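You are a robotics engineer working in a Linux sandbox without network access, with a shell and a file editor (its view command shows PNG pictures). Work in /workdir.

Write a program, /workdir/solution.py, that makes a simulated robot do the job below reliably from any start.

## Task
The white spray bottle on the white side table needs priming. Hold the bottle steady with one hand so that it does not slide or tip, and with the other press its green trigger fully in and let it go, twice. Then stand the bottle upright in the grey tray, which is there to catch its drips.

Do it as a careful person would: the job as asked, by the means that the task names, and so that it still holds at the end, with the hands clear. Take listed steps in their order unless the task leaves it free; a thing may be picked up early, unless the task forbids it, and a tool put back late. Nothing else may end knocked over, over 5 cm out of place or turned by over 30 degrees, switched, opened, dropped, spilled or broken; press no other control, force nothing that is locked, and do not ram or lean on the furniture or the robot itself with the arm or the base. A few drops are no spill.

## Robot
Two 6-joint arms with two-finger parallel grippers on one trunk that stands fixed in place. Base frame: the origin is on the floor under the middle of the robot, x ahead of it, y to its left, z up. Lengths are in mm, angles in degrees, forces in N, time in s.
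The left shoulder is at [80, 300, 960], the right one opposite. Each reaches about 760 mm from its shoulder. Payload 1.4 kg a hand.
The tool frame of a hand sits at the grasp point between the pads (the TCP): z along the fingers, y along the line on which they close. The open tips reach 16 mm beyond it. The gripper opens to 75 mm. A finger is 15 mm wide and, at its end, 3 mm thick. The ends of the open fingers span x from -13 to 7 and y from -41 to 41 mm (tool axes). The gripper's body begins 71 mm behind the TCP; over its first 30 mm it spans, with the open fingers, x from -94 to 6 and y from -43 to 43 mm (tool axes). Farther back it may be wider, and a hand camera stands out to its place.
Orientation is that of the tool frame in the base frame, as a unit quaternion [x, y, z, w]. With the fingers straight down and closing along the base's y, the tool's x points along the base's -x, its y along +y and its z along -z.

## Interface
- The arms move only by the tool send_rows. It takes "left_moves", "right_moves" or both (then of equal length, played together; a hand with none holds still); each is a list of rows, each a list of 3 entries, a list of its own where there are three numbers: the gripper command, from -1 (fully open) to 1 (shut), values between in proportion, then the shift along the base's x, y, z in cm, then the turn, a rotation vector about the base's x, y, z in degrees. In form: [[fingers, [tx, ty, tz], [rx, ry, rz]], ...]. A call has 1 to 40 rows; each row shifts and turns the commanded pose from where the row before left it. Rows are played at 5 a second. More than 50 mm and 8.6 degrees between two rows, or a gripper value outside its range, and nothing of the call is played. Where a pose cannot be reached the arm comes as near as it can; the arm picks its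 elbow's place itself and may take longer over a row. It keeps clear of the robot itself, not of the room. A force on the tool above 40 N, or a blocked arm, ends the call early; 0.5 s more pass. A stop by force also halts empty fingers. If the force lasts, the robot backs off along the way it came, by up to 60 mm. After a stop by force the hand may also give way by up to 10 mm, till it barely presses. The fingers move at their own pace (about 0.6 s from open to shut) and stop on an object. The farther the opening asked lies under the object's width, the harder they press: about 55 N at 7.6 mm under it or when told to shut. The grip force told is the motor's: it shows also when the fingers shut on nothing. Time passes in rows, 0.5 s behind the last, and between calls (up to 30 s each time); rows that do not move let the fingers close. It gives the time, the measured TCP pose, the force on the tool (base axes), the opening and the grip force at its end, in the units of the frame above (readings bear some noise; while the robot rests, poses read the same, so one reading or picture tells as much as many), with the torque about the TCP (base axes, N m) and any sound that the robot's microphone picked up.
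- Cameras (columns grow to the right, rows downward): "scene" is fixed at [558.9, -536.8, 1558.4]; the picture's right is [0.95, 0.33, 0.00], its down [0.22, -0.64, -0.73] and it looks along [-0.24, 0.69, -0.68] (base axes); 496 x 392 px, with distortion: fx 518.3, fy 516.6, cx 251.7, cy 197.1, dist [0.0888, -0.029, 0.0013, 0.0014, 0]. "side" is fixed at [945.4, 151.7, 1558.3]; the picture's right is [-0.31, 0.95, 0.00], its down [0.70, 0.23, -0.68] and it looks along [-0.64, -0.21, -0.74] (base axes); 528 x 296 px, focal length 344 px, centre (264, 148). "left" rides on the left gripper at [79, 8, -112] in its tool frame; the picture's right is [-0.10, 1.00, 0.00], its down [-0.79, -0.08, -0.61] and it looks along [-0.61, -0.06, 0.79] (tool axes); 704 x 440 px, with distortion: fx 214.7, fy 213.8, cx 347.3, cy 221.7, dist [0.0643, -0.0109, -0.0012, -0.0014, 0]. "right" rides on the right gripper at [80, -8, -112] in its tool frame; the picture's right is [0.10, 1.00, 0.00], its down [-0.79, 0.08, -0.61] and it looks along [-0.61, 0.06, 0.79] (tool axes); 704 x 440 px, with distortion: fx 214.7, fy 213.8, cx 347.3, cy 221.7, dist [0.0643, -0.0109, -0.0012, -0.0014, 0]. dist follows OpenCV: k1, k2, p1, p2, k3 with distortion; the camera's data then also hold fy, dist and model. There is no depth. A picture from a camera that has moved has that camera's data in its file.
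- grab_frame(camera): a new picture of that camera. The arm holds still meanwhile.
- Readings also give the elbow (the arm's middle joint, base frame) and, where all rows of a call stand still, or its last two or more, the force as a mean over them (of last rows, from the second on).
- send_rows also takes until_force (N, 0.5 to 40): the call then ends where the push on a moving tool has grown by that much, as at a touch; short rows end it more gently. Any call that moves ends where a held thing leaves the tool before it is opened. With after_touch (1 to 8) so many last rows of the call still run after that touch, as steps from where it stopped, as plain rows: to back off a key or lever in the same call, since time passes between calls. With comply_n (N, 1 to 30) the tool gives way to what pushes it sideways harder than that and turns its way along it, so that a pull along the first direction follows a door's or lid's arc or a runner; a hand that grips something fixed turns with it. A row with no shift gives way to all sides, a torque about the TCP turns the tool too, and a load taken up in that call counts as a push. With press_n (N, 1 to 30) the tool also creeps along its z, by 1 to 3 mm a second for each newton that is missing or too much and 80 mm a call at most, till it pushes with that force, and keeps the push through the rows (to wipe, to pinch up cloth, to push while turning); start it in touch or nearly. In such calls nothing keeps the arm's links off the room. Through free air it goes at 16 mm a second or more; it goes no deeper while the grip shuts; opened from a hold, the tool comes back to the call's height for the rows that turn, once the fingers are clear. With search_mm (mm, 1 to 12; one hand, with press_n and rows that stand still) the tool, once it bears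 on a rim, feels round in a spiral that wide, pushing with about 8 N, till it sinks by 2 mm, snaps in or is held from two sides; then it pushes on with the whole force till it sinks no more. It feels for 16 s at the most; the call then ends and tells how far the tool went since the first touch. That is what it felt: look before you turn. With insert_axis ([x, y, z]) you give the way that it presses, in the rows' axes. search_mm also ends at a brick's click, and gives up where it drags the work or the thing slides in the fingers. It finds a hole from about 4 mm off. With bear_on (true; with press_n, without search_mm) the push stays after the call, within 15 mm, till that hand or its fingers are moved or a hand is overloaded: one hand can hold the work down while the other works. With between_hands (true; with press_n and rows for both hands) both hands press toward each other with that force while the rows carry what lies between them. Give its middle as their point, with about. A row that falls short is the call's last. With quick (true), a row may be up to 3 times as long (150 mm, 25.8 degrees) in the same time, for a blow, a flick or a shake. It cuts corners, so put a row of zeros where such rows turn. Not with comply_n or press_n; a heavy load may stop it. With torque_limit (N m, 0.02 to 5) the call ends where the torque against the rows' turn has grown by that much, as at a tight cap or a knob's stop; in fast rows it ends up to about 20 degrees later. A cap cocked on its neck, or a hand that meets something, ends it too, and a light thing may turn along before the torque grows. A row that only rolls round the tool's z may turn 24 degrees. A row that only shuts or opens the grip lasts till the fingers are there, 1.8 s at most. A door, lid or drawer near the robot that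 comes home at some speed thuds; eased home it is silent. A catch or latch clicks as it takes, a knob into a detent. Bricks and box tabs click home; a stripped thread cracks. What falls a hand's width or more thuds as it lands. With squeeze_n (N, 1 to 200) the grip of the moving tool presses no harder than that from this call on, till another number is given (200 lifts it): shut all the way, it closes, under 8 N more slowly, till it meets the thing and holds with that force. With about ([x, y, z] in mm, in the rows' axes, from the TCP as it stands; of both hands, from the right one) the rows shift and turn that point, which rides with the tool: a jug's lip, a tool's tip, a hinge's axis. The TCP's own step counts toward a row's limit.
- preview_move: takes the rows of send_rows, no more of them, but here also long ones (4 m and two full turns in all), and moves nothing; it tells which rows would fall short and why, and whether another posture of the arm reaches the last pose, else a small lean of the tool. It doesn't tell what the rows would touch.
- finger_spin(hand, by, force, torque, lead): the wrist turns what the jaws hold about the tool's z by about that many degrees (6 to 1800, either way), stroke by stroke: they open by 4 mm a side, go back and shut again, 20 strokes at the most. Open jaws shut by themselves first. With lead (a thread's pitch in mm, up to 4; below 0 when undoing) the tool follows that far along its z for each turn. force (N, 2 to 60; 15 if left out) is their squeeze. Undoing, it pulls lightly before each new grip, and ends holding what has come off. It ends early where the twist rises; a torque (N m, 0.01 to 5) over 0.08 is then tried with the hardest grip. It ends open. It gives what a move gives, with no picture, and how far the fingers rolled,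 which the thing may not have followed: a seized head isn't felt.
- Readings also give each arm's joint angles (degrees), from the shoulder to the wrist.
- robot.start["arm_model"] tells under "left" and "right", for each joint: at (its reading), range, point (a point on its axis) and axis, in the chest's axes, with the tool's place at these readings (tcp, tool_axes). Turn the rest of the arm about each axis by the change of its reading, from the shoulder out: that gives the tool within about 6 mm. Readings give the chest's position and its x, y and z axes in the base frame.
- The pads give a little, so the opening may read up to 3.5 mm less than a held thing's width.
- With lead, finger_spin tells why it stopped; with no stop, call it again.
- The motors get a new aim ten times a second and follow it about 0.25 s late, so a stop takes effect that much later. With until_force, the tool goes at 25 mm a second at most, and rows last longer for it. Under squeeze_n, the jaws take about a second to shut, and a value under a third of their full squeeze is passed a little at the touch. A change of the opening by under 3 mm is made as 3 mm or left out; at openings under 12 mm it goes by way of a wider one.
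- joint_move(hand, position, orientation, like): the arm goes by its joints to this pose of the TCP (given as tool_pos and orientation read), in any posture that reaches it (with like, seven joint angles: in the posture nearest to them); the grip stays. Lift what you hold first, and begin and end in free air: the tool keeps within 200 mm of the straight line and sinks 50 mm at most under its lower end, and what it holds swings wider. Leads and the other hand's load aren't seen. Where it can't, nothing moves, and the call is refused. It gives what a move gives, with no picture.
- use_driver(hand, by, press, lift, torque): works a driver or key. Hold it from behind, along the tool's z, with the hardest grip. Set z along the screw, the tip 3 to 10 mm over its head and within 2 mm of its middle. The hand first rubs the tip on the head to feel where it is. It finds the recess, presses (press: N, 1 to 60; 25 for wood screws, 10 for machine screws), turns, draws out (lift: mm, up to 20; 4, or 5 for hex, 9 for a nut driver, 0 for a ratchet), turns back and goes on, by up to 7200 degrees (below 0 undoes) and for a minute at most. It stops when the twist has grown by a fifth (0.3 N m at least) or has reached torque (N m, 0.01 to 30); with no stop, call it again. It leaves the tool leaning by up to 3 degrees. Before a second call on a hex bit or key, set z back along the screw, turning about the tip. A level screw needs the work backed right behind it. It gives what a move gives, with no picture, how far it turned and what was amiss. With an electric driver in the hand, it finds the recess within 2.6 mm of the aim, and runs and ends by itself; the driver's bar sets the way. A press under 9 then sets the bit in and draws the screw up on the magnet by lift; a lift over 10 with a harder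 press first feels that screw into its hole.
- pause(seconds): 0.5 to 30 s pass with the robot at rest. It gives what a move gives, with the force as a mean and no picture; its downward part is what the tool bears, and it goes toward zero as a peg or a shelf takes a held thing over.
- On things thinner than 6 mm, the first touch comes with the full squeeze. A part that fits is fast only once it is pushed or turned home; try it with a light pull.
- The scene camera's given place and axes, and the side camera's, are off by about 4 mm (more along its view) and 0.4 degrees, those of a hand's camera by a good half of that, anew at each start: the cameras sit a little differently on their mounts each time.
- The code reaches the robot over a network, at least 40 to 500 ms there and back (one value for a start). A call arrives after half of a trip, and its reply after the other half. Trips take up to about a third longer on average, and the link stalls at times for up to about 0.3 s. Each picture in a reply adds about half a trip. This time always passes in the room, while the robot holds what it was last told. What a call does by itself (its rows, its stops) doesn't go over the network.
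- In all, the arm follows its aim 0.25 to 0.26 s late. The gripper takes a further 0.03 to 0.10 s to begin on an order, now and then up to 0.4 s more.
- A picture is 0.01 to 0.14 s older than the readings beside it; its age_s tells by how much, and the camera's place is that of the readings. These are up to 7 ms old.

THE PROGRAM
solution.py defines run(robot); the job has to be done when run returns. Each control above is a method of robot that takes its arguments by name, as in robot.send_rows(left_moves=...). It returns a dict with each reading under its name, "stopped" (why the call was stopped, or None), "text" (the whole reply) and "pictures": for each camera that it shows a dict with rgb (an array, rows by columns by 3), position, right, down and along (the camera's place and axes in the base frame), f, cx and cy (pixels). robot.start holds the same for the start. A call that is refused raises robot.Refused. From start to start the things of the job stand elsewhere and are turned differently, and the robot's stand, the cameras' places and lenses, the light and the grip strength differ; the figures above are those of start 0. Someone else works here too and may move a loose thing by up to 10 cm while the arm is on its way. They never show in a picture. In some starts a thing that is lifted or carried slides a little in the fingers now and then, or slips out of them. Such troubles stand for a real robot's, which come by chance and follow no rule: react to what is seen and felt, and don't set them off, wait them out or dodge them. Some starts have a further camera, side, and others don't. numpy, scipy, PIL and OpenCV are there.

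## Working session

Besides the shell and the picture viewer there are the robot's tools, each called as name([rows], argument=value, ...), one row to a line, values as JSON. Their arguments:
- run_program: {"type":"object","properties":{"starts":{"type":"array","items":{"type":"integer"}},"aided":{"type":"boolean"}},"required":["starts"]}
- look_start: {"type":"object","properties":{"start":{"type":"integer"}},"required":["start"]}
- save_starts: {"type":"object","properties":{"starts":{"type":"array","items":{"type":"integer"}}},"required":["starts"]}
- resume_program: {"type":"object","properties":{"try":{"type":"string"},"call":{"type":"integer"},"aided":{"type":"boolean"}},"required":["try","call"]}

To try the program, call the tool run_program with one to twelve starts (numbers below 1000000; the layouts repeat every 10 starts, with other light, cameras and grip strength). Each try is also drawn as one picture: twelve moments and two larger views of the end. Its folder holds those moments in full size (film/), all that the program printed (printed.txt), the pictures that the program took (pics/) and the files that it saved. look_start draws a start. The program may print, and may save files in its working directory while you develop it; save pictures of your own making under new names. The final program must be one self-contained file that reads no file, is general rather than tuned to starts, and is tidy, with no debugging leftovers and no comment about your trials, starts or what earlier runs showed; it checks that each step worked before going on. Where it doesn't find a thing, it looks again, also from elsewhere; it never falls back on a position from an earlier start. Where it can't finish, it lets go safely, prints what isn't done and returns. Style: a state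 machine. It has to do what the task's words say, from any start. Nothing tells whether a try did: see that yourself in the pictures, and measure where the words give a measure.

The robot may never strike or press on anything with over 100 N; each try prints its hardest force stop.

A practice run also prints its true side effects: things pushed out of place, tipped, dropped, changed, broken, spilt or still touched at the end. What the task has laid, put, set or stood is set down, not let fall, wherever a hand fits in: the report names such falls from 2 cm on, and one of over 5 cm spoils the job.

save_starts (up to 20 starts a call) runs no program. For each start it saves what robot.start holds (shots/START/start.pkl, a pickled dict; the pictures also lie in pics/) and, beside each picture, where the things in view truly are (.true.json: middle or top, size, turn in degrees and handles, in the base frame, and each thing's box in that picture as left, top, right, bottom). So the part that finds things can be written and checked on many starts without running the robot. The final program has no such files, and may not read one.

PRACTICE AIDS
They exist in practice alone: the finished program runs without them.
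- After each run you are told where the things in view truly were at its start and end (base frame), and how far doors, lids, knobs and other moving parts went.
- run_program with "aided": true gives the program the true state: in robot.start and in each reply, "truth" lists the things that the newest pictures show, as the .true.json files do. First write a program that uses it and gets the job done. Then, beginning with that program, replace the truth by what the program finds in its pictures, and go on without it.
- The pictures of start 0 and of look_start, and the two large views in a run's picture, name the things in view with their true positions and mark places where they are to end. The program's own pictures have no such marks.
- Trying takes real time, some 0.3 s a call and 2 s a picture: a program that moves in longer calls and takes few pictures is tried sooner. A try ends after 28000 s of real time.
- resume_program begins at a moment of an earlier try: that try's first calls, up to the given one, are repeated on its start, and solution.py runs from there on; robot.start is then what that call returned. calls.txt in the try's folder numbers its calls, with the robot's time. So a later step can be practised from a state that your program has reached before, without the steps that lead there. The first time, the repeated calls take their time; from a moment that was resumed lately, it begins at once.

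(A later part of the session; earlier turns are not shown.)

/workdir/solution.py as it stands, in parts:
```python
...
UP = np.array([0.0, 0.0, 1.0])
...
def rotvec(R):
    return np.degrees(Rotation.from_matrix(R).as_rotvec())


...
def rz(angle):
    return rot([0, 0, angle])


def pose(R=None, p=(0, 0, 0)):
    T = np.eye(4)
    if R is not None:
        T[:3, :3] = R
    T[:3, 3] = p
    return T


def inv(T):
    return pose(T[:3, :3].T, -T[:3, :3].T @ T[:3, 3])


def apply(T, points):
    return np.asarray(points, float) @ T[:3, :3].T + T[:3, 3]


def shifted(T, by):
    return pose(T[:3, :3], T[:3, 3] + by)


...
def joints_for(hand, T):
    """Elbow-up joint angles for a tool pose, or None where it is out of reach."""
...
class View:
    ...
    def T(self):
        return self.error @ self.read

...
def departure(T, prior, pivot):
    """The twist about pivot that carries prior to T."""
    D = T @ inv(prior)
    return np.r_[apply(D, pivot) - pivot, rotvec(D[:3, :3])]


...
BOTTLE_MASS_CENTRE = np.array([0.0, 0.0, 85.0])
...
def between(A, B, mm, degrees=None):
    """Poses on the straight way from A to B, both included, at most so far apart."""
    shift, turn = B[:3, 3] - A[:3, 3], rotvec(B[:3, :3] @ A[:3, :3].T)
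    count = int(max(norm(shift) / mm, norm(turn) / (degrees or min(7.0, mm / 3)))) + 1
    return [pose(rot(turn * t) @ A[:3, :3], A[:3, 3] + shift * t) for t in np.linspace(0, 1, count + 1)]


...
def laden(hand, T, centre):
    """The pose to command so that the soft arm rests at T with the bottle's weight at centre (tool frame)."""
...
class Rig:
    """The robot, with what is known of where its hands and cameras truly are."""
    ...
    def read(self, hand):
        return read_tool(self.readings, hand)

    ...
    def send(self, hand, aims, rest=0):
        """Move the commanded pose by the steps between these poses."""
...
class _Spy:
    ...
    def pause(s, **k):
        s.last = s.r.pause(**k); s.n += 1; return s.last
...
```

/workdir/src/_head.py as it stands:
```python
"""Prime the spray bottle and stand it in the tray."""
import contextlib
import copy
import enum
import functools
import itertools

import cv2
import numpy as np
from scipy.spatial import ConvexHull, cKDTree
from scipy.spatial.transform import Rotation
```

run_program(starts=[0,2], aided=true)

```text
start 0: the program ran to its end; ended at 273 s after 172 calls; force stops 0; side effects: spray is still touched; spray trigger is still touched; picture: runs/009_start0/film.png
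truly, at the start (base frame, mm): spray bottle middle [418.0, -116.0, 955.0], turned -151.0 degrees; spray bottle trigger middle [450.0, -98.0, 1045.0], turned to -0.0 degrees (shut 0.0, open 20.0); housing tray top [575.0, 103.0, 823.0], turned -50.0 degrees; rubber stamp middle [621.0, 240.0, 859.0], turned -90.0 degrees; housing tray middle [575.0, 103.0, 834.0], turned -50.0 degrees; workpiece pallet middle [582.0, 590.0, 823.0], turned -90.0 degrees
truly, at the end (base frame, mm): spray bottle middle [211.0, 68.0, 951.0], turned -152.0 degrees; spray bottle trigger middle [243.0, 88.0, 1041.0], turned to -0.0 degrees (shut 0.0, open 20.0); housing tray top [575.0, 103.0, 823.0], turned -50.0 degrees; housing tray middle [575.0, 103.0, 834.0], turned -50.0 degrees
truly, parts that move: spray bottle trigger turns from 0 (shut) to 20 (open) degrees: -0 at the start, -0 to 20 on the way, -0 at the end
] B [201.9  62.6 858.3] 34 t0.8 | true [203.1  63.7 858. ] 34 t1 | l [-10.2   0.3  -4.7] [ 2.2 -3.9  0.2] w32.5 f54.6
#128 215s   watch tray [572.8 101.4] 130 F[-0.9, -2.1, -10.6] B [198.3  71.4 859.2] 33 t3.4 | true [201.1  66.7 859. ] 33 t3 | l [-12.9   0.3  -5.2] [ 5.3 -7.3 -0.3] w32.5 f55.0
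#134 220s   watch tray [572.7 101.5] 130 F[0.5, -1.2, -5.2] B [201.4  60.9 862.7] 30 t0.3 | true [202.   63.9 863. ] 30 t0 | l [-13.    0.4  -5.4] [ 5.4 -7.6 -0.2] w32.5 f54.9
#134 220s take_aim B [201.4  60.9 862.7] 30 t0.3 | true [202.   63.9 863. ] 30 t0 | l [-13.    0.4  -5.4] [ 5.4 -7.6 -0.2] w32.5 f54.9
#143 233s   watch tray [572.6 101.3] 130 F[2.0, 1.2, -4.5] B [202.1 101.7 753.9] 35 t10.9 | true [215.1  81.7 751. ] 35 t11 | l [-11.1   1.1  -7. ] [ 4.9 -6.8 -0.5] w32.5 f55.3
LOWER: the bottle doesn't stand flat
#143 233s lower B [202.1 101.7 753.9] 35 t10.9 | true [215.1  81.7 751. ] 35 t11 | l [-11.1   1.1  -7. ] [ 4.9 -6.8 -0.5] w32.5 f55.3
#150 244s   watch tray [572.8 101.7] 130 F[1.3, 0.2, -12.2] B [193.1 106.4 860.1] 34 t2.4 | true [196.1 103.7 860. ] 34 t2 | l [-14.8   0.5  -6. ] [  6.3 -10.2  -0.3] w32.5 f55.1
#150 244s lift B [193.1 106.4 860.1] 34 t2.4 | true [196.1 103.7 860. ] 34 t2 | l [-14.8   0.5  -6. ] [  6.3 -10.2  -0.3] w32.5 f55.1
#151 250s carry B [193.1 106.4 860.1] 34 t2.4 | true [204.   66.8 861. ] 30 t1 | l [-18.1  -3.5  30.2] [ 10.4 -12.5   0.4] w32.5 f55.0
#155 250s   watch tray [572.9 101.6] 130 F[-1.9, 1.2, -8.2] B [204.8  65.5 861.1] 30 t0.6 | true [204.   66.8 861. ] 30 t1 | l [-14.6   0.6  -6.3] [  6.6 -10.2  -0.3] w32.5 f55.0
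#160 254s   watch tray [573.  101.6] 130 F[2.2, 1.0, -11.1] B [200.6  62.7 860.9] 30 t0.5 | true [201.   64.8 861. ] 30 t0 | l [-14.4   0.7  -6.4] [  6.7 -10.2  -0.4] w32.5 f55.6
#160 254s take_aim B [200.6  62.7 860.9] 30 t0.5 | true [201.   64.8 861. ] 30 t0 | l [-14.4   0.7  -6.4] [  6.7 -10.2  -0.4] w32.5 f55.6
#168 264s   watch tray [572.9 101.6] 130 F[1.3, -1.6, -6.2] B [208.   62.8 819.5] 31 t0.7 | true [207.   65.8 820. ] 32 t1 | l [-14.7   0.5  -6.3] [  6.8 -10.4  -0.3] w32.5 f55.6
#168 264s lower B [208.   62.8 819.5] 31 t0.7 | true [207.   65.8 820. ] 32 t1 | l [-14.7   0.5  -6.3] [  6.8 -10.4  -0.3] w32.5 f55.6
WITHDRAW: the left hand has no free way
#172 272s withdraw B [208.   62.8 819.5] 31 t0.7 | true [209.   66.9 816. ] 28 t2
#172 272s give_up B [208.   62.8 819.5] 31 t0.7 | true [209.   66.9 816. ] 28 t2
Not done: the bottle isn't seen standing in the tray
cpu 65 pictures 77 setbacks 10

start 2: the program ran to its end; ended at 419 s after 220 calls; force stops 0; side effects: spray tipped; spray on the floor; picture: runs/009_start2/film.png
truly, at the start (base frame, mm): spray bottle middle [541.0, -108.0, 955.0], turned -169.0 degrees; spray bottle trigger middle [577.0, -100.0, 1045.0], turned to -0.0 degrees (shut 0.0, open 20.0); housing tray top [692.0, 35.0, 823.0], turned 34.0 degrees; rubber stamp middle [718.0, 204.0, 859.0], turned -90.0 degrees; housing tray middle [692.0, 35.0, 834.0], turned 34.0 degrees; workpiece pallet middle [632.0, 640.0, 823.0], turned -90.0 degrees
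truly, at the end (base frame, mm): spray bottle middle [546.0, -404.0, 27.0], turned 166.0 degrees; spray bottle trigger middle [560.0, -500.0, 25.0], turned to -0.0 degrees (shut 0.0, open 20.0); housing tray top [692.0, 35.0, 823.0], turned 34.0 degrees; rubber stamp middle [718.0, 204.0, 859.0], turned -90.0 degrees; housing tray middle [692.0, 35.0, 834.0], turned 34.0 degrees
truly, parts that move: spray bottle trigger turns from 0 (shut) to 20 (open) degrees: -0 at the start, -0 to 20 on the way, -0 at the end
 [17.9  2.   6.1 -1.1  3.8  1.5] B [ 538.5 -105.3  819.8] 12 t0.0 | true [ 539.8 -107.5  820. ] 12 t0 | r [  2.2   1.8 -75.1] [ 0.6  0.  -0. ] w65.6 f0.1
#195 351s   sight r off [19.   1.7  6.3 -1.6  3.6  2.1] B [ 538.5 -105.2  819.8] 12 t0.0 | true [ 539.8 -107.5  820. ] 12 t0 | r [  1.8  -0.2 -39.6] [-0.9  0.1  0.4] w65.6 f0.1
#198 355s   sight r off [19.3  2.5  6.2 -0.4  3.3  2. ] B [ 538.5 -105.3  819.8] 12 t0.0 | true [ 539.8 -107.5  820. ] 12 t0 | r [ 1.9  0.1 -0.1] [ 1.2 -0.1  0. ] w65.6 f0.0
#200 358s   sight r off [19.9  2.1  5.7  0.5  3.3  1.7] B [ 538.5 -105.3  819.8] 12 t0.0 | true [ 539.8 -107.5  820. ] 12 t0 | r [1.7 0.  0.2] [ 2.3  0.  -0.2] w32.5 f50.6
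#201 364s pick B [ 538.5 -105.3  819.8] 12 t0.0 | true [ 540.8 -107.5  820. ] 12 t0 | r [ 1.7 -0.2  0.3] [ 2.3  0.  -0.2] w32.5 f50.7
LIFT: the right arm stopped (stopped in row 11 (right hand): the arm was blocked; the commanded pose is now the measured one)
#202 367s recover B [ 538.2 -104.6  820.2] 12 t0.0 | true [ 540.8 -107.5  820. ] 12 t0 | r [1.7 0.  0.2] [ 2.3  0.  -0.2] w32.5 f51.3
CARRY: the right arm stopped (stopped in row 6 (right hand): the arm was blocked; the commanded pose is now the measured one)
#204 371s recover B [ 504.  -120.8  821.9] 16 t7.6 | true [ 529.8 -110.6  821. ] 16 t1 | r [1.7 0.  0.2] [ 2.3  0.  -0.2] w32.5 f51.2
CARRY: the right arm stopped (stopped in row 6 (right hand): the arm was blocked; the commanded pose is now the measured one)
#206 376s recover B [ 467.5 -134.9  821.3] 15 t7.5 | true [ 494.8 -127.6  820. ] 16 t0 | r [1.7 0.  0.2] [ 2.3  0.  -0.2] w32.5 f50.7
CARRY: the right arm stopped (stopped in row 6 (right hand): the arm was blocked; the commanded pose is now the measured one)
#208 381s recover B [ 430.7 -151.   821.2] 15 t7.6 | true [ 458.8 -143.6  820. ] 15 t0 | r [1.7 0.  0.2] [ 2.3  0.  -0.2] w32.5 f50.7
CARRY: the right arm stopped (stopped in row 6 (right hand): the arm was blocked; the commanded pose is now the measured one)
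#210 386s recover B [ 392.5 -169.8  821.3] 15 t7.9 | true [ 420.8 -160.6  820. ] 15 t1 | r [1.7 0.  0.2] [ 2.3  0.  -0.2] w32.5 f51.3
CARRY: the right arm stopped (stopped in row 6 (right hand): the arm was blocked; the commanded pose is now the measured one)
#220 419s withdraw B [ 392.5 -169.8  821.3] 15 t7.9 | true [ 543.8 -403.4 -108. ] -14 t91
#220 419s give_up B [ 392.5 -169.8  821.3] 15 t7.9 | true [ 543.8 -403.4 -108. ] -14 t91
Not done: the bottle isn't seen standing in the tray
cpu 72 pictures 77 setbacks 10
```

```bash
cd /workdir && cut -c1-260 runs/009_start0/printed.txt | head -70
```

```text
#8 11s survey B [ 412.4 -117.1  819.9] 29 t0.0 | true [ 416.  -117.1  820. ] 29 t0
   plan right az0/p20/w22 az-110/p-0/w30 tray [571.3 101.6] 130 stamp [614. 240. 820.]
#12 26s   sight r off [ 7.4 -0.9  1.8 -2.6  2.9 -1.2] B [ 412.3 -116.9  819.9] 29 t0.1 | true [ 416.  -117.1  820. ] 29 t0
#15 30s   sight r off [10.2 -2.5 -2.3 -3.   1.9 -1.4] B [ 412.4 -116.8  819.9] 29 t0.0 | true [ 416.  -117.1  820. ] 29 t0 | r [  4.2  -1.6 -78.1] [-0.1 -0.9 -0.3] w66.0 f0.1
#20 36s   sight r off [10.3 -1.4 -1.6 -3.   1.9 -1.8] B [ 412.4 -116.8  819.9] 29 t0.0 | true [ 416.  -117.1  820. ] 29 t0 | r [ -2.5   1.3 -38.5] [-0.  -0.3 -0.4] w66.0 f0.1
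#23 40s   sight r off [10.4 -1.9 -0.2 -2.1  2.5 -1.4] B [ 412.3 -116.8  819.9] 29 t0.0 | true [ 416.  -117.1  820. ] 29 t0 | r [-1.6 -0.6  1.4] [1.4 0.6 0.5] w66.0 f0.1
#26 45s hold B [ 412.3 -116.8  819.9] 29 t0.0 | true [ 416.  -116.1  820. ] 29 t0 | r [ 0.1 -0.3  0.4] [-0.1 -0.2 -0. ] w23.9 f54.6
#30 54s   sight l off [11.   0.3 -4.3 -0.5  2.2 -4. ] B [ 411.8 -116.9  820.1] 29 t0.1 | true [ 416.  -116.1  820. ] 29 t0 | r [ 0.1 -0.7  0.8] [ 0.1 -0.1  0. ] w23.9 f55.0
#33 59s   sight l off [13.6  0.7 -5.4 -0.4  2.9 -4. ] B [ 411.8 -117.   820.1] 29 t0.1 | true [ 416.  -116.1  820. ] 29 t0 | r [ 0.2 -0.9  0.9] [ 0.  -0.2  0.1] w23.9 f54.7 | l [  2.5   0.6 -75.3] [ 0.4  0.5 -0. ] w74.9 f0.0
#35 61s   sight l off [15.5  2.2 -5.4  0.1  2.9 -3.8] B [ 411.8 -117.   820.1] 30 t0.1 | true [ 416.  -116.1  820. ] 29 t0 | r [ 0.2 -0.9  0.9] [ 0.1 -0.2  0.1] w23.9 f54.9 | l [  2.    2.2 -40.5] [0.7 0.2 0.3] w74.9 f0.1
#37 64s   sight l off [17.2  2.9 -5.3  0.4  2.9 -3.4] B [ 411.7 -117.   820.1] 30 t0.1 | true [ 416.  -117.1  820. ] 29 t0 | r [ 0.2 -0.9  0.9] [ 0.1 -0.2  0.1] w23.9 f54.5 | l [-0.   1.6  0.3] [ 0.4 -0.4  0.8] w74.9 f0.0
#37 64s reach_trigger B [ 411.7 -117.   820.1] 30 t0.1 | true [ 416.  -117.1  820. ] 29 t0 | r [ 0.2 -0.9  0.9] [ 0.1 -0.2  0.1] w23.9 f54.5 | l [-0.   1.6  0.3] [ 0.4 -0.4  0.8] w74.9 f0.0
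   angle 18.0
#39 67s press B [ 411.7 -117.   820.1] 30 t0.1 | true [ 416.  -117.1  820. ] 29 t0 trig 20.0 | r [ 0.2 -1.4  0.6] [ 0.2 -0.1  0.1] w23.9 f55.4 | l [ 1.9 -4.2  1.2] [ 1.4  0.2 -1.7] w50.4 f53.4
#43 72s   sight l off [17.7  3.2 -6.   0.1  2.9 -3.4] B [ 411.7 -117.   820.1] 30 t0.1 | true [ 416.  -118.1  820. ] 29 t0 | r [ 0.3 -1.8  0.4] [ 0.3 -0.1  0.1] w23.9 f55.5 | l [1.6 1.2 0.6] [-0.4 -0.   0.2] w74.9 f0.2
   angle 0.0
#44 72s let_go B [ 411.7 -117.   820.1] 30 t0.1 | true [ 416.  -118.1  820. ] 29 t0 | r [ 0.3 -1.8  0.4] [ 0.3 -0.1  0.1] w23.9 f55.5 | l [1.6 1.2 0.6] [-0.4 -0.   0.2] w74.9 f0.2
   angle 18.0
#46 75s press B [ 411.7 -117.   820.1] 30 t0.1 | true [ 416.  -117.1  820. ] 29 t0 trig 20.0 | r [ 0.3 -1.5  0.3] [ 0.2 -0.1  0.1] w23.9 f55.5 | l [ 3.2 -4.6  1. ] [ 0.9  0.4 -2. ] w49.7 f53.9
#49 79s   sight l off [17.9  3.3 -7.1  0.1  2.8 -3.3] B [ 411.7 -117.   820.1] 29 t0.1 | true [ 416.  -118.1  820. ] 29 t0 | r [ 0.4 -2.   0.1] [ 0.5 -0.1  0.1] w23.9 f54.9 | l [ 1.2  0.3 -0.3] [ 0.  -0.2  0.5] w74.6 f0.0
   angle 0.0
#50 79s let_go B [ 411.7 -117.   820.1] 29 t0.1 | true [ 416.  -118.1  820. ] 29 t0 | r [ 0.4 -2.   0.1] [ 0.5 -0.1  0.1] w23.9 f54.9 | l [ 1.2  0.3 -0.3] [ 0.  -0.2  0.5] w74.6 f0.0
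#60 109s withdraw B [ 411.7 -117.   820.1] 29 t0.1 | true [ 416.  -118.1  820. ] 29 t0
#64 109s survey B [ 411.6 -118.3  819.7] 29 t0.0 | true [ 416.  -118.1  820. ] 29 t0
   plan left az-110/p-0/w30 (array([571.4, 102. , 822.9]), 122) tray [571.4 102. ] 130 stamp [622. 232. 820.]
#68 128s   sight l off [13.7  1.2 -4.9  0.2  2.  -4. ] B [ 411.3 -118.6  819.6] 29 t0.0 | true [ 416.  -118.1  820. ] 29 t0
#73 135s   sight l off [15.8  1.7 -5.7  0.7  2.5 -3.8] B [ 411.3 -118.6  819.6] 29 t0.0 | true [ 416.  -118.1  820. ] 29 t0 | l [  0.7   1.8 -74.5] [0.4 0.3 0.4] w49.7 f0.2
#76 139s   sight l off [17.3  2.4 -5.5  0.9  2.6 -3.6] B [ 411.3 -118.6  819.6] 29 t0.0 | true [ 416.  -118.1  820. ] 29 t0 | l [  0.7   1.4 -40.5] [0.4 0.1 0.3] w49.7 f0.1
#78 142s   sight l off [18.2  0.1 -9.  -1.   1.4 -2.6] B [ 411.4 -118.7  819.6] 29 t0.0 | true [ 417.9 -121.   820. ] 26 t2 | l [ 1.8 -2.8 -3. ] [-1.8 -1.3  0.9] w49.7 f0.0
#81 146s   sight l off [19.   0.4 -9.  -1.4  1.3 -3.2] B [ 411.4 -118.8  819.6] 29 t0.0 | true [ 417.9 -121.   820. ] 26 t2 | l [ 1.6 -0.1  1.1] [-0.9  0.  -1. ] w32.0 f55.5
#81 146s pick B [ 411.4 -118.8  819.6] 29 t0.0 | true [ 417.9 -121.   820. ] 26 t2 | l [ 1.6 -0.1  1.1] [-0.9  0.  -1. ] w32.0 f55.5
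LIFT: the left arm stopped (stopped in row 5 (left hand): the arm was blocked; the commanded pose is now the measured one)
#83 151s recover B [ 405.6 -110.4  835.4] 30 t3.1 | true [ 412.  -115.1  822. ] 28 t11 | l [ 1.6 -0.1  1.1] [-0.9  0.  -1. ] w33.0 f54.9
CARRY: the left arm stopped (stopped in row 4 (left hand): the arm was blocked; the commanded pose is now the measured one)
#85 155s recover B [391.5 -96.7 835.3] 31 t4.3 | true [ 400.  -104.1  822. ] 29 t12 | l [ 1.6 -0.1  1.1] [-0.9  0.  -1. ] w32.8 f54.8
CARRY: the left arm stopped (stopped in row 4 (left hand): the arm was blocked; the commanded pose is now the measured one)
#88 161s recover B [373.2 -77.3 835.1] 31 t5.5 | true [384.  -86.1 822. ] 29 t13 | l [ 1.6 -0.1  1.1] [-0.9  0.  -1. ] w32.8 f54.9
CARRY: the left arm stopped (stopped in row 4 (left hand): the arm was blocked; the commanded pose is now the measured one)
#90 165s recover B [355.3 -63.2 834.6] 31 t5.0 | true [366.  -71.1 822. ] 28 t12 | l [ 1.6 -0.1  1.1] [-0.9  0.  -1. ] w32.8 f54.9
#93 171s carry B [355.3 -63.2 834.6] 31 t5.0 | true [351.  -61.1 838. ] 28 t9 | l [-15.4 -16.4 -14.8] [-0.1 -2.2  1.2] w32.8 f54.9
#97 171s   watch tray [571.5 102.4] 130 F[3.6, -3.6, -9.8] B [334.4 -44.9 838.8] 28 t9.1 | true [351.  -61.1 838. ] 28 t9 | l [-13.8  -2.4  -8.6] [-2.9 -6.4  2.2] w32.8 f54.9
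AIM: the left arm stopped (stopped in row 2 (left hand): the arm was blocked; the commanded pose is now the measured one)
#99 177s recover B [321.2 -38.7 821. ] 30 t9.3 | true [342.  -51.1 822. ] 29 t9 | l [-13.8  -2.4  -8.6] [-2.9 -6.4  2.2] w33.0 f55.1
CARRY: the left arm stopped (stopped in row 3 (left hand): the arm was blocked; the commanded pose is now the measured one)
#101 182s recover B [273.6  -0.8 806.9] 31 t12.9 | true [302.  -19.2 807. ] 31 t12 | l [-13.8  -2.4  -8.6] [-2.9 -6.4  2.2] w32.8 f54.6
#103 187s carry B [273.6  -0.8 806.9] 31 t12.9 | true [274.   -1.1 864. ] 29 t1 | l [-59.4 -42.8 -52.6] [ -1.8 -16.2  10.4] w32.8 f55.3
#107 187s   watch tray [572.2 102.1] 130 F[4.4, -3.4, -10.1] B [272.9  -2.4 862.6] 29 t0.5 | true [274.   -1.1 864. ] 29 t1 | l [-10.3   0.1  -3.9] [-1.2 -3.9  1. ] w32.8 f55.3
#107 187s take_aim B [272.9  -2.4 862.6] 29 t0.5 | true [274.   -1.1 864. ] 29 t1 | l [-10.3   0.1  -3.9] [-1.2 -3.9  1. ] w32.8 f55.3
LOWER: the left arm stopped (stopped in row 6 (left hand): the arm was blocked; the commanded pose is now the measured one)
#108 192s recover B [225.2  34.2 791.1] 30 t12.0 | true [252.   17.9 790. ] 30 t11 | l [-10.3   0.1  -3.9] [-1.2 -3.9  1. ] w32.8 f54.7
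#110 198s carry B [225.2  34.2 791.1] 30 t12.0 | true [228.   34.9 863. ] 30 t1 | l [-74.3 -40.2 -45.5] [ -1.2 -12.6   9. ] w32.8 f54.9
#114 198s   watch tray [572.5 101.8] 130 F[3.5, -2.3, -4.7] B [226.8  31.5 862.7] 29 t0.5 | true [228.   34.9 863. ] 30 t1 | l [-10.2   0.1  -4.4] [-1.4 -3.4  1. ] w32.8 f54.9
#114 198s take_aim B [226.8  31.5 862.7] 29 t0.5 | true [228.   34.9 863. ] 30 t1 | l [-10.2   0.1  -4.4] [-1.4 -3.4  1. ] w32.8 f54.9
LOWER: the left arm stopped (stopped in row 5 (left hand): the arm was blocked; the commanded pose is now the measured one)
#116 205s recover B [201.8  60.7 784.5] 31 t7.9 | true [219.1  50.7 784. ] 35 t8 | l [-10.2   0.1  -4.4] [-1.4 -3.4  1. ] w32.5 f54.6
#119 210s carry B [201.8  60.7 784.5] 31 t7.9 | true [203.1  63.7 858. ] 34 t1 | l [-80.6 -22.5 -36.3] [-0.1 -9.6  5.1] w32.5 f54.6
#123 210s   watch tray [572.6 101.5] 130 F[0.2, 0.5, -5.7] B [201.9  62.6 858.3] 34 t0.8 | true [203.1  63.7 858. ] 34 t1 | l [-10.2   0.3  -4.7] [ 2.2 -3.9  0.2] w32.5 f54.6
#128 215s   watch tray [572.8 101.4] 130 F[-0.9, -2.1, -10.6] B [198.3  71.4 859.2] 33 t3.4 | true [201.1  66.7 859. ] 33 t3 | l [-12.9   0.3  -5.2] [ 5.3 -7.3 -0.3] w32.5 f55.0
#134 220s   watch tray [572.7 101.5] 130 F[0.5, -1.2, -5.2] B [201.4  60.9 862.7] 30 t0.3 | true [202.   63.9 863. ] 30 t0 | l [-13.    0.4  -5.4] [ 5.4 -7.6 -0.2] w32.5 f54.9
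#134 220s take_aim B [201.4  60.9 862.7] 30 t0.3 | true [202.   63.9 863. ] 30 t0 | l [-13.    0.4  -5.4] [ 5.4 -7.6 -0.2] w32.5 f54.9
#143 233s   watch tray [572.6 101.3] 130 F[2.0, 1.2, -4.5] B [202.1 101.7 753.9] 35 t10.9 | true [215.1  81.7 751. ] 35 t11 | l [-11.1   1.1  -7. ] [ 4.9 -6.8 -0.5] w32.5 f55.3
LOWER: the bottle doesn't stand flat
#143 233s lower B [202.1 101.7 753.9] 35 t10.9 | true [215.1  81.7 751. ] 35 t11 | l [-11.1   1.1  -7. ] [ 4.9 -6.8 -0.5] w32.5 f55.3
#150 244s   watch tray [572.8 101.7] 130 F[1.3, 0.2, -12.2] B [193.1 106.4 860.1] 34 t2.4 | true [196.1 103.7 860. ] 34 t2 | l [-14.8   0.5  -6. ] [  6.3 -10.2  -0.3] w32.5 f55.1
#150 244s lift B [193.1 106.4 860.1] 34 t2.4 | true [196.1 103.7 860. ] 34 t2 | l [-14.8   0.5  -6. ] [  6.3 -10.2  -0.3] w32.5 f55.1
#151 250s carry B [193.1 106.4 860.1] 34 t2.4 | true [204.   66.8 861. ] 30 t1 | l [-18.1  -3.5  30.2] [ 10.4 -12.5   0.4] w32.5 f55.0
#155 250s   watch tray [572.9 101.6] 130 F[-1.9, 1.2, -8.2] B [204.8  65.5 861.1] 30 t0.6 | true [204.   66.8 861. ] 30 t1 | l [-14.6   0.6  -6.3] [  6.6 -10.2  -0.3] w32.5 f55.0
#160 254s   watch tray [573.  101.6] 130 F[2.2, 1.0, -11.1] B [200.6  62.7 860.9] 30 t0.5 | true [201.   64.8 861. ] 30 t0 | l [-14.4   0.7  -6.4] [  6.7 -10.2  -0.4] w32.5 f55.6
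#160 254s take_aim B [200.6  62.7 860.9] 30 t0.5 | true [201.   64.8 861. ] 30 t0 | l [-14.4   0.7  -6.4] [  6.7 -10.2  -0.4] w32.5 f55.6
#168 264s   watch tray [572.9 101.6] 130 F[1.3, -1.6, -6.2] B [208.   62.8 819.5] 31 t0.7 | true [207.   65.8 820. ] 32 t1 | l [-14.7   0.5  -6.3] [  6.8 -10.4  -0.3] w32.5 f55.6
```

```bash
cd /workdir && cut -c1-260 runs/009_start2/printed.txt | head -70; grep -n -i "block" runs/009_start*/calls.txt | head -20 | cut -c1-250
```

```text
#8 11s survey B [ 538.3 -108.9  819.9] 12 t0.0 | true [ 538.7 -108.4  820. ] 11 t0
   plan right az0/p20/w56 az-100/p14/w30 tray [691.7  33.5] 34 stamp [718. 200. 820.]
#12 27s   sight r off [17.2 -2.2 12.9  0.3  1.1  2. ] B [ 537.8 -108.   820. ] 11 t0.0 | true [ 538.7 -108.4  820. ] 11 t0
#15 32s   sight r off [14.4 -2.4 12.4 -0.   1.3  2.3] B [ 537.8 -108.   820. ] 11 t0.0 | true [ 538.7 -108.4  820. ] 11 t0 | r [ -1.5  -1.1 -75.7] [0.  0.2 0.4] w75.0 f0.2
#17 34s   sight r off [10.  -2.9 10.6 -0.2  2.5  2.3] B [ 537.8 -108.   820. ] 11 t0.0 | true [ 538.7 -108.4  820. ] 11 t0 | r [ -5.    1.2 -41.5] [-0.2  1.5  0.7] w75.0 f0.0
#19 37s   sight r off [ 8.4 -3.   9.6 -0.3  2.5  2.5] B [ 537.8 -108.   820. ] 11 t0.0 | true [ 538.7 -108.4  820. ] 11 t0 | r [-2.1  0.9 -2. ] [-0.1 -0.3  0.1] w75.0 f0.1
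#21 40s hold B [ 537.8 -108.   820. ] 11 t0.0 | true [ 539.7 -108.4  820. ] 11 t0 | r [-2.  -0.6  0.5] [-0.5 -0.2 -0.2] w55.4 f50.9
#25 47s   sight l off [ 6.6  4.1  3.7 -1.   4.  -1.6] B [ 537.7 -108.4  819.9] 11 t0.1 | true [ 539.7 -108.4  820. ] 11 t0 | r [-2.1 -0.1  0.8] [-0.1 -0.2 -0.1] w55.4 f50.7
#28 52s   sight l off [10.7  5.6  5.1 -1.   2.6 -1.6] B [ 537.6 -108.4  819.9] 11 t0.1 | true [ 539.7 -108.4  820. ] 11 t0 | r [-2.2 -0.1  1. ] [-0.1 -0.2 -0.1] w55.4 f51.4 | l [  2.6   1.4 -73.6] [ 0.4 -1.8  0.2] w75.0 f0.1
#32 56s   sight l off [11.1  4.3  7.1 -0.3  2.6 -1.3] B [ 537.6 -108.3  819.9] 11 t0.1 | true [ 539.7 -108.4  820. ] 11 t0 | r [-2.2 -0.2  1. ] [-0.1 -0.2 -0.2] w55.4 f50.6 | l [  0.6  -1.5 -37.3] [0.8 0.2 0.1] w75.0 f0.1
#37 62s   sight l off [13.3  4.9  6.2 -0.5  2.8 -1.4] B [ 537.6 -108.4  819.9] 11 t0.1 | true [ 539.7 -108.4  820. ] 11 t0 | r [-2.2 -0.2  1. ] [-0.1 -0.2 -0.2] w55.4 f50.8 | l [4.5 1.5 0.2] [-0.3  0.3 -0.2] w75.0 f0.1
#39 64s reach_trigger B [ 537.6 -108.4  819.9] 11 t0.1 | true [ 539.7 -108.4  820. ] 11 t0 | r [-2.2 -0.2  1.1] [-0.1 -0.2 -0.2] w55.4 f50.7 | l [1.1 0.2 0.4] [ 0.1 -0.1 -0. ] w75.0 f0.1
   angle 20.0
#41 67s press B [ 537.6 -108.4  819.9] 11 t0.1 | true [ 539.8 -108.5  820. ] 12 t0 trig 20.0 | r [-2.4 -0.2  1.2] [-0.3 -0.2 -0.2] w55.4 f51.3 | l [ 3.5 -5.7  1.1] [ 1.2  0.1 -1.3] w50.8 f50.8
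#46 72s   sight l off [11.6  4.4  7.9  0.6  2.2 -1.1] B [ 537.6 -108.3  819.9] 12 t0.1 | true [ 539.8 -108.5  820. ] 12 t0 | r [-2.2 -0.2  1.2] [-0.1 -0.2 -0.2] w55.4 f50.8 | l [-2.8 -0.9  1.9] [ 1.3 -0.6  0.5] w74.6 f0.0
   angle 0.0
#47 72s let_go B [ 537.6 -108.3  819.9] 12 t0.1 | true [ 539.8 -108.5  820. ] 12 t0 | r [-2.2 -0.2  1.2] [-0.1 -0.2 -0.2] w55.4 f50.8 | l [-2.8 -0.9  1.9] [ 1.3 -0.6  0.5] w74.6 f0.0
   angle 20.0
#49 76s press B [ 537.6 -108.3  819.9] 12 t0.1 | true [ 539.8 -108.5  820. ] 12 t0 trig 20.0 | r [-2.3 -0.2  1.3] [-0.1 -0.2 -0.2] w55.4 f51.5 | l [-2.6 -3.6  2.3] [ 2.  -0.9 -0.5] w52.0 f51.4
#54 81s   sight l off [12.9  4.9  7.   0.1  2.1 -1.3] B [ 537.6 -108.4  819.9] 11 t0.1 | true [ 539.8 -107.5  820. ] 12 t0 | r [-2.4 -0.1  1.4] [-0.2 -0.2 -0.2] w55.4 f51.2 | l [ 1.3 -0.3 -1.7] [-0.3  0.1 -0.3] w75.0 f0.0
   angle 0.0
#55 81s let_go B [ 537.6 -108.4  819.9] 11 t0.1 | true [ 539.8 -107.5  820. ] 12 t0 | r [-2.4 -0.1  1.4] [-0.2 -0.2 -0.2] w55.4 f51.2 | l [ 1.3 -0.3 -1.7] [-0.3  0.1 -0.3] w75.0 f0.0
#65 110s withdraw B [ 537.6 -108.4  819.9] 11 t0.1 | true [ 539.8 -107.5  820. ] 12 t0
#69 110s survey B [ 539.2 -108.5  819.8] 12 t0.0 | true [ 539.8 -107.5  820. ] 12 t0
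   plan right az0/p-0/w30 (array([691.9,  34.8, 822.8]), 34) tray [691.9  34.8] 34 stamp [718. 200. 820.]
#74 128s   sight r off [15.2 -1.   7.2 -1.6  4.1  1.4] B [ 538.8 -107.1  819.9] 12 t0.0 | true [ 539.8 -107.5  820. ] 12 t0
#78 134s   sight r off [18.4 -0.1  6.3 -1.1  3.8  1.5] B [ 538.9 -107.1  819.9] 12 t0.0 | true [ 539.8 -107.5  820. ] 12 t0 | r [  2.3   1.9 -74.5] [ 0.5 -0.6  0.5] w66.0 f0.1
#80 136s   sight r off [18.7  0.4  5.7 -1.6  3.5  2. ] B [ 538.9 -107.2  819.9] 12 t0.0 | true [ 539.8 -107.5  820. ] 12 t0 | r [ -0.4  -1.  -40.1] [-0.4 -0.3  0.4] w66.0 f0.0
#85 142s   sight r off [19.8 -0.4  6.7 -0.7  3.4  2.1] B [ 538.9 -107.1  819.9] 12 t0.0 | true [ 539.8 -107.5  820. ] 12 t0 | r [ 2.2 -0.6  1.4] [ 1.1 -0.   0.2] w66.0 f0.0
PICK: the right hand doesn't see the bottle where it stood
#88 145s recover B [ 538.9 -107.1  819.9] 12 t0.0 | true [ 539.8 -106.5  820. ] 12 t0 | r [0.5 0.4 1.2] [0.2 0.1 0.1] w32.5 f50.6
#94 163s withdraw B [ 538.9 -107.1  819.9] 12 t0.0 | true [ 539.8 -107.5  820. ] 12 t0
#98 163s survey B [ 539.2 -107.5  819.7] 12 t0.0 | true [ 539.8 -107.5  820. ] 12 t0
   plan right az0/p-0/w30 (array([691.9,  35.5, 822.8]), 34) tray [691.9  35.5] 34 stamp [718. 208. 820.]
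#103 182s   sight r off [16.5  0.2  8.1 -1.3  3.5  1.4] B [ 538.8 -106.6  819.8] 12 t0.0 | true [ 539.8 -107.5  820. ] 12 t0
#106 187s   sight r off [18.   1.4  6.4 -1.   3.6  1.6] B [ 538.9 -106.7  819.8] 12 t0.0 | true [ 539.8 -107.5  820. ] 12 t0 | r [  2.2   0.6 -76.5] [0.4 0.1 0.4] w66.5 f0.1
#109 190s   sight r off [18.6 -0.1  6.2 -1.5  3.5  2. ] B [ 538.9 -106.6  819.8] 12 t0.0 | true [ 539.8 -107.5  820. ] 12 t0 | r [  0.6  -0.5 -40.1] [-0.8  0.   0.5] w66.5 f0.0
#114 196s   sight r off [19.7  0.1  7.1  0.1  3.4  1.8] B [ 538.9 -106.6  819.8] 12 t0.0 | true [ 539.8 -107.5  820. ] 12 t0 | r [0.3 0.7 2. ] [ 1.5 -0.3 -0.4] w66.5 f0.0
PICK: the right hand doesn't see the bottle where it stood
#118 200s recover B [ 538.9 -106.6  819.8] 12 t0.0 | true [ 539.8 -107.5  820. ] 12 t0 | r [-0.  -0.8 -1.4] [ 0.  -0.1  0.4] w32.5 f51.2
#124 218s withdraw B [ 538.9 -106.6  819.8] 12 t0.0 | true [ 539.8 -107.5  820. ] 12 t0
#128 218s survey B [ 539.  -107.1  819.7] 12 t0.0 | true [ 539.8 -107.5  820. ] 12 t0
   plan right az0/p-0/w30 (array([691.7,  35.8, 822.8]), 34) tray [691.7  35.8] 34 stamp [718. 208. 820.]
#133 237s   sight r off [16.4  0.3  7.7 -1.4  3.6  1.4] B [ 538.7 -106.   819.8] 12 t0.0 | true [ 539.8 -107.5  820. ] 12 t0
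#136 241s   sight r off [18.4  0.6  5.8 -1.8  3.7  1.7] B [ 538.8 -106.   819.8] 12 t0.0 | true [ 539.8 -107.5  820. ] 12 t0 | r [  1.7   1.  -75.6] [-0.4 -0.1  0.3] w66.5 f0.0
#139 244s   sight r off [18.9  1.2  5.8 -2.   3.6  1.9] B [ 538.8 -106.1  819.8] 12 t0.0 | true [ 539.8 -107.5  820. ] 12 t0 | r [  1.2   0.6 -39.7] [-0.   0.2  0.3] w66.5 f0.1
#143 249s   sight r off [19.   1.9  6.7 -0.5  3.3  2. ] B [ 538.8 -106.1  819.8] 12 t0.0 | true [ 539.8 -107.5  820. ] 12 t0 | r [1.  0.2 1.7] [ 1.7 -0.1  0. ] w66.5 f0.1
PICK: the right hand doesn't see the bottle where it stood
#145 252s recover B [ 538.8 -106.1  819.8] 12 t0.0 | true [ 539.8 -108.5  820. ] 12 t0 | r [ 2.5 -0.8  1. ] [ 1.2 -0.1 -0.2] w32.5 f51.4
#151 270s withdraw B [ 538.8 -106.1  819.8] 12 t0.0 | true [ 539.8 -107.5  820. ] 12 t0
#155 270s survey B [ 538.8 -106.6  819.8] 12 t0.0 | true [ 539.8 -107.5  820. ] 12 t0
   plan right az0/p-0/w30 (array([691.4,  36.4, 822.8]), 34) tray [691.4  36.4] 34 stamp [718. 208. 820.]
#160 288s   sight r off [16.4  0.9  6.5 -1.5  3.7  1.4] B [ 538.6 -105.7  819.8] 12 t0.0 | true [ 539.8 -107.5  820. ] 12 t0
#164 294s   sight r off [17.9  1.8  5.8 -1.   3.7  1.5] B [ 538.6 -105.7  819.8] 12 t0.0 | true [ 539.8 -107.5  820. ] 12 t0 | r [  2.5   1.3 -74.4] [0.4 0.1 0.4] w65.5 f0.1
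#167 298s   sight r off [18.7  1.6  6.  -1.8  3.7  2.1] B [ 538.6 -105.7  819.8] 12 t0.0 | true [ 539.8 -107.5  820. ] 12 t0 | r [  1.1  -1.6 -39.2] [-0.7 -0.1  0.5] w65.5 f0.1
#170 301s   sight r off [19.2  2.8  6.4 -0.4  3.4  2. ] B [ 538.6 -105.8  819.8] 12 t0.0 | true [ 539.8 -107.5  820. ] 12 t0 | r [0.1 0.8 0.9] [ 1.6 -0.1 -0.1] w65.5 f0.1
PICK: the right hand doesn't see the bottle where it stood
#172 304s recover B [ 538.6 -105.8  819.8] 12 t0.0 | true [ 539.8 -107.5  820. ] 12 t0 | r [ 2.5 -0.   0.9] [ 1.5  0.5 -0.3] w32.6 f50.4
#178 322s withdraw B [ 538.6 -105.8  819.8] 12 t0.0 | true [ 539.8 -107.5  820. ] 12 t0
#182 322s survey B [ 538.8 -106.2  819.8] 12 t0.0 | true [ 539.8 -107.5  820. ] 12 t0
   plan right az0/p-0/w30 (array([691.4,  36.7, 822.8]), 34) tray [691.4  36.7] 34 stamp [718. 208. 820.]
#187 341s   sight r off [16.2  0.4  6.1 -1.6  3.9  1.5] B [ 538.5 -105.2  819.8] 12 t0.0 | true [ 539.8 -107.5  820. ] 12 t0
#190 346s   sight r off [17.9  2.   6.1 -1.1  3.8  1.5] B [ 538.5 -105.3  819.8] 12 t0.0 | true [ 539.8 -107.5  820. ] 12 t0 | r [  2.2   1.8 -75.1] [ 0.6  0.  -0. ] w65.6 f0.1
#195 351s   sight r off [19.   1.7  6.3 -1.6  3.6  2.1] B [ 538.5 -105.2  819.8] 12 t0.0 | true [ 539.8 -107.5  820. ] 12 t0 | r [  1.8  -0.2 -39.6] [-0.9  0.1  0.4] w65.6 f0.1
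#198 355s   sight r off [19.3  2.5  6.2 -0.4  3.3  2. ] B [ 538.5 -105.3  819.8] 12 t0.0 | true [ 539.8 -107.5  820. ] 12 t0 | r [ 1.9  0.1 -0.1] [ 1.2 -0.1  0. ] w65.6 f0.0
#200 358s   sight r off [19.9  2.1  5.7  0.5  3.3  1.7] B [ 538.5 -105.3  819.8] 12 t0.0 | true [ 539.8 -107.5  820. ] 12 t0 | r [1.7 0.  0.2] [ 2.3  0.  -0.2] w32.5 f50.6
#201 364s pick B [ 538.5 -105.3  819.8] 12 t0.0 | true [ 540.8 -107.5  820. ] 12 t0 | r [ 1.7 -0.2  0.3] [ 2.3  0.  -0.2] w32.5 f50.7
LIFT: the right arm stopped (stopped in row 11 (right hand): the arm was blocked; the commanded pose is now the measured one)
#202 367s recover B [ 538.2 -104.6  820.2] 12 t0.0 | true [ 540.8 -107.5  820. ] 12 t0 | r [1.7 0.  0.2] [ 2.3  0.  -0.2] w32.5 f51.3
CARRY: the right arm stopped (stopped in row 6 (right hand): the arm was blocked; the commanded pose is now the measured one)
```

View /workdir/runs/009_start0/film.png

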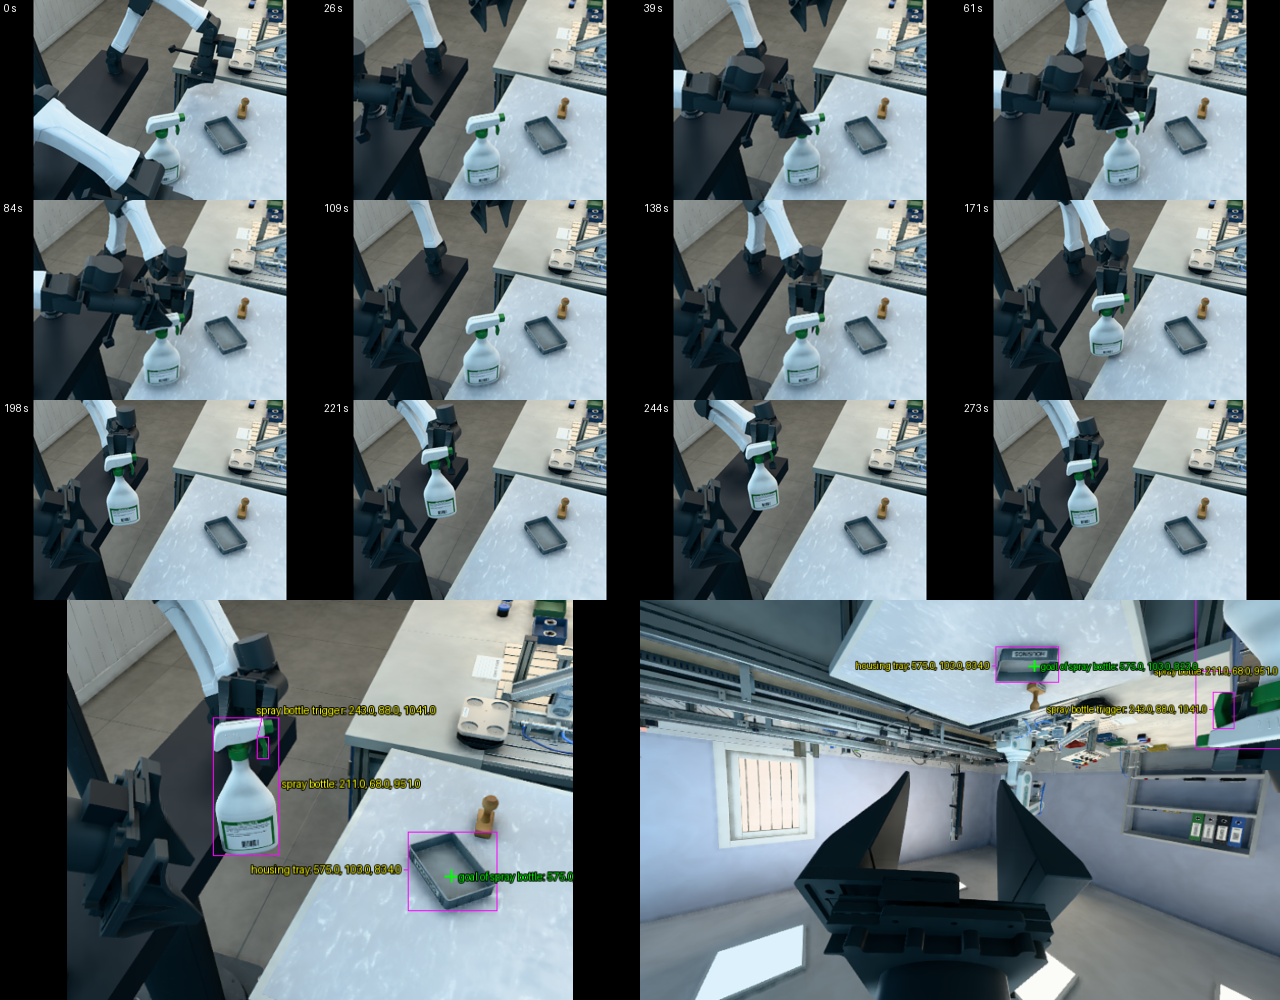

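```bash
cd /workdir && sed -n '78,110p' runs/009_start0/calls.txt | cut -c1-300; echo; sed -n '200,212p' runs/009_start2/calls.txt | cut -c1-300; echo; cat runs/008_start0/printed.txt | cut -c1-220; ls runs/009_start0; tail -15 runs/008_start0/calls.txt | cut -c1-200
```

```text
78 141.8 s grab_frame
79 143.5 s send_rows
80 145.5 s send_rows
81 145.7 s grab_frame
82 149.0 s send_rows
83 151.3 s send_rows
84 153.1 s send_rows
85 155.2 s send_rows
86 157.1 s send_rows
87 158.7 s send_rows
88 160.8 s send_rows
89 163.1 s send_rows
90 165.2 s send_rows
91 167.5 s send_rows
92 169.1 s send_rows
93 170.7 s send_rows
94 171.0 s grab_frame
95 171.4 s grab_frame
96 171.8 s grab_frame
97 172.3 s grab_frame
98 175.6 s send_rows
99 177.2 s send_rows
100 180.0 s send_rows
101 181.9 s send_rows
102 185.6 s send_rows
103 186.6 s send_rows
104 186.9 s grab_frame
105 187.3 s grab_frame
106 187.8 s grab_frame
107 188.2 s grab_frame
108 192.4 s send_rows
109 196.5 s send_rows
110 197.5 s send_rows

200 357.8 s grab_frame
201 363.5 s send_rows
202 366.9 s send_rows
203 368.8 s send_rows
204 371.2 s send_rows
205 373.5 s send_rows
206 376.0 s send_rows
207 378.7 s send_rows
208 381.2 s send_rows
209 383.9 s send_rows
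210 386.4 s send_rows
211 389.3 s send_rows
212 391.8 s send_rows

hard [0. 0. 0.] 0 [ 0.  -0.1  0. ] [0. 0. 0.] [-1.5 -1.3  0.1] [ 27.7  -4.2 152.8 -37.2   1.2   0.4] 55.9 53.8 []
up0 [-2. -1.  0.] 1 [-2.7 -1.8  1.3] [-0.   1.6 -0. ] [ 1.2 -0.1 -6.1] [ 27.8  -5.7 152.  -33.3   1.2   0.4] 55.9 54.0 []
up1 [-7. -3.  1.] 3 [-8.  -4.1  3. ] [-0.1  3.6 -0.1] [ 1.6  0.2 -6.8] [ 27.8  -7.8 151.  -28.2   1.2   0.4] 55.9 53.8 []
up2 [-11.  -5.   3.] 5 [-12.9  -6.5   5.2] [-0.   5.9 -0.2] [ 0.7 -0.4 -8.5] [ 27.8  -9.6 149.5 -22.6   1.2   0.3] 55.9 54.1 []
up3 [-23. -11.   1.] 3 [-11.3  -5.3  21.3] [-0.2  5.3 -0.2] [ 0.4 -0.7 -6.2] [ 27.9 -11.9 147.7 -19.2   1.    0.3] 55.4 54.7 []
up4 [-27. -12.   2.] 5 [-15.1  -6.9  22.5] [-0.2  6.9 -0.2] [ 0.8 -0.1 -9.5] [ 27.9 -12.9 146.4 -15.1   1.    0.3] 55.4 54.8 []
up5 [-32. -14.   4.] 7 [-20.2  -9.6  23.9] [-0.2  9.1 -0.2] [  0.6  -0.1 -10.8] [ 27.9 -14.  145.1 -10.5   1.    0.3] 55.4 54.8 []
up6 [-36. -17.   5.] 9 [-25.2 -12.1  25.3] [-0.2 11.5 -0.3] [  0.5  -0.2 -11.9] [ 27.9 -14.8 143.4  -5.7   0.9   0.3] 55.4 54.6 []
up7 [-36. -17.  15.] 10 [-25.2 -12.6  36. ] [-0.3 12.  -0.3] [  0.7   0.1 -11.9] [ 27.8 -15.8 141.1  -1.8   0.9   0.3] 55.4 55.0 []
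up8 [-36. -16.  26.] 10 [-24.2 -11.8  47.1] [-0.3 12.  -0.3] [  0.3  -0.1 -12.4] [ 27.8 -16.6 138.9   1.1   0.9   0.3] 55.4 54.9 []
pitch0 [-35. -15.  28.] 7 [-22.6 -10.4  48.9] [-0.1  8.8 -0.3] [ 4.8  1.5 -5.8] [ 28.  -17.7 141.7  -3.8   1.3   0.3] 55.4 55.0 []
pitch1 [-36. -15.  26.] 4 [-22.3 -10.1  46.6] [-0.2  5.7 -0.2] [ 4.3  1.8 -6.1] [ 28.  -18.4 145.2  -9.7   1.2   0.4] 55.4 55.1 []
pitch2 [-36. -14.  23.] 0 [-21.3  -9.3  43.9] [-0.3  1.9 -0.2] [ 3.3  1.9 -6.2] [ 28.  -18.6 149.3 -17.5   1.    0.3] 55.4 54.6 []
pause [-36. -15.  22.] 1 [-21.4  -9.3  43.6] [-0.3  1.5 -0.3] [ 2.5  1.  -6.3] [ 28.1 -18.6 149.7 -18.2   1.2   0.2] 55.4 55.5 []
calls.txt
film
film.png
log.pkl
pics
printed.txt
solution.py
67 80.5 s send_rows
68 81.9 s send_rows
69 83.7 s send_rows
70 85.5 s send_rows
71 87.2 s send_rows
72 89.5 s send_rows
73 91.2 s send_rows
74 93.0 s send_rows
75 94.8 s send_rows
76 96.5 s send_rows
77 98.3 s send_rows
78 100.1 s send_rows
79 101.8 s send_rows
80 103.6 s send_rows
81 114.3 s pause
```

```bash
cd /workdir && cat > dev/mkx.sh <<'EOF'
#!/bin/bash
cd /workdir; cat src/_head.py src/[a-g]_*.py > solution.py; cat >> solution.py <<'PY'
np.set_printoptions(precision=1,suppress=True,linewidth=190)
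def thing(tr,n,key='centre'): return [t for t in tr if t['name']==n and key in t][0]
def true_bottle(tr):
    b=thing(tr,'spray bottle');R=rz(b['yaw']+180)
    return pose(R,np.array(b['centre'])+R@[-2.3,0,-135])
PY
cat "$1" >> solution.py
EOF
chmod +x dev/mkx.sh; cat > dev/e7.py <<'EOF'
def run(robot):
    robot.start.setdefault('pictures',{})
    g=Rig(robot);H='right';g.opening[H]=0;B=true_bottle(robot.start['truth']);T0=g.read(H)
    c=apply(inv(T0),apply(B,BOTTLE_MASS_CENTRE))*[0,0,1]+[115,0,0]
    def st(tag):
        b=thing(g.readings['truth'],'spray bottle');T=g.read(H);C=g.command[H]
        print(tag,'B',(true_bottle(g.readings['truth'])-B)[:3,3],b['tilt'],'T',T[:3,3]-T0[:3,3],rotvec(T0[:3,:3].T@T[:3,:3]),'lag',(C-T)[:3,3],rotvec(T[:3,:3].T@C[:3,:3]),'dq',joints_for(H,C)-joints_for(H,T),g.readings[H+'_wrist_force'])
    L=laden(H,T0,c);print(departure(L,T0,T0[:3,3]),c)
    aims=between(T0,L,8)+between(L,shifted(L,42*UP),8)[1:]
    for k in range(len(aims)-1):
        try: g.send(H,aims[k:k+2]);st(k)
        except Setback as e: print(e);st(k);break
    g.readings=robot.pause(seconds=3);st('pause')
EOF
dev/mkx.sh dev/e7.py
```

```text
(no output)
```

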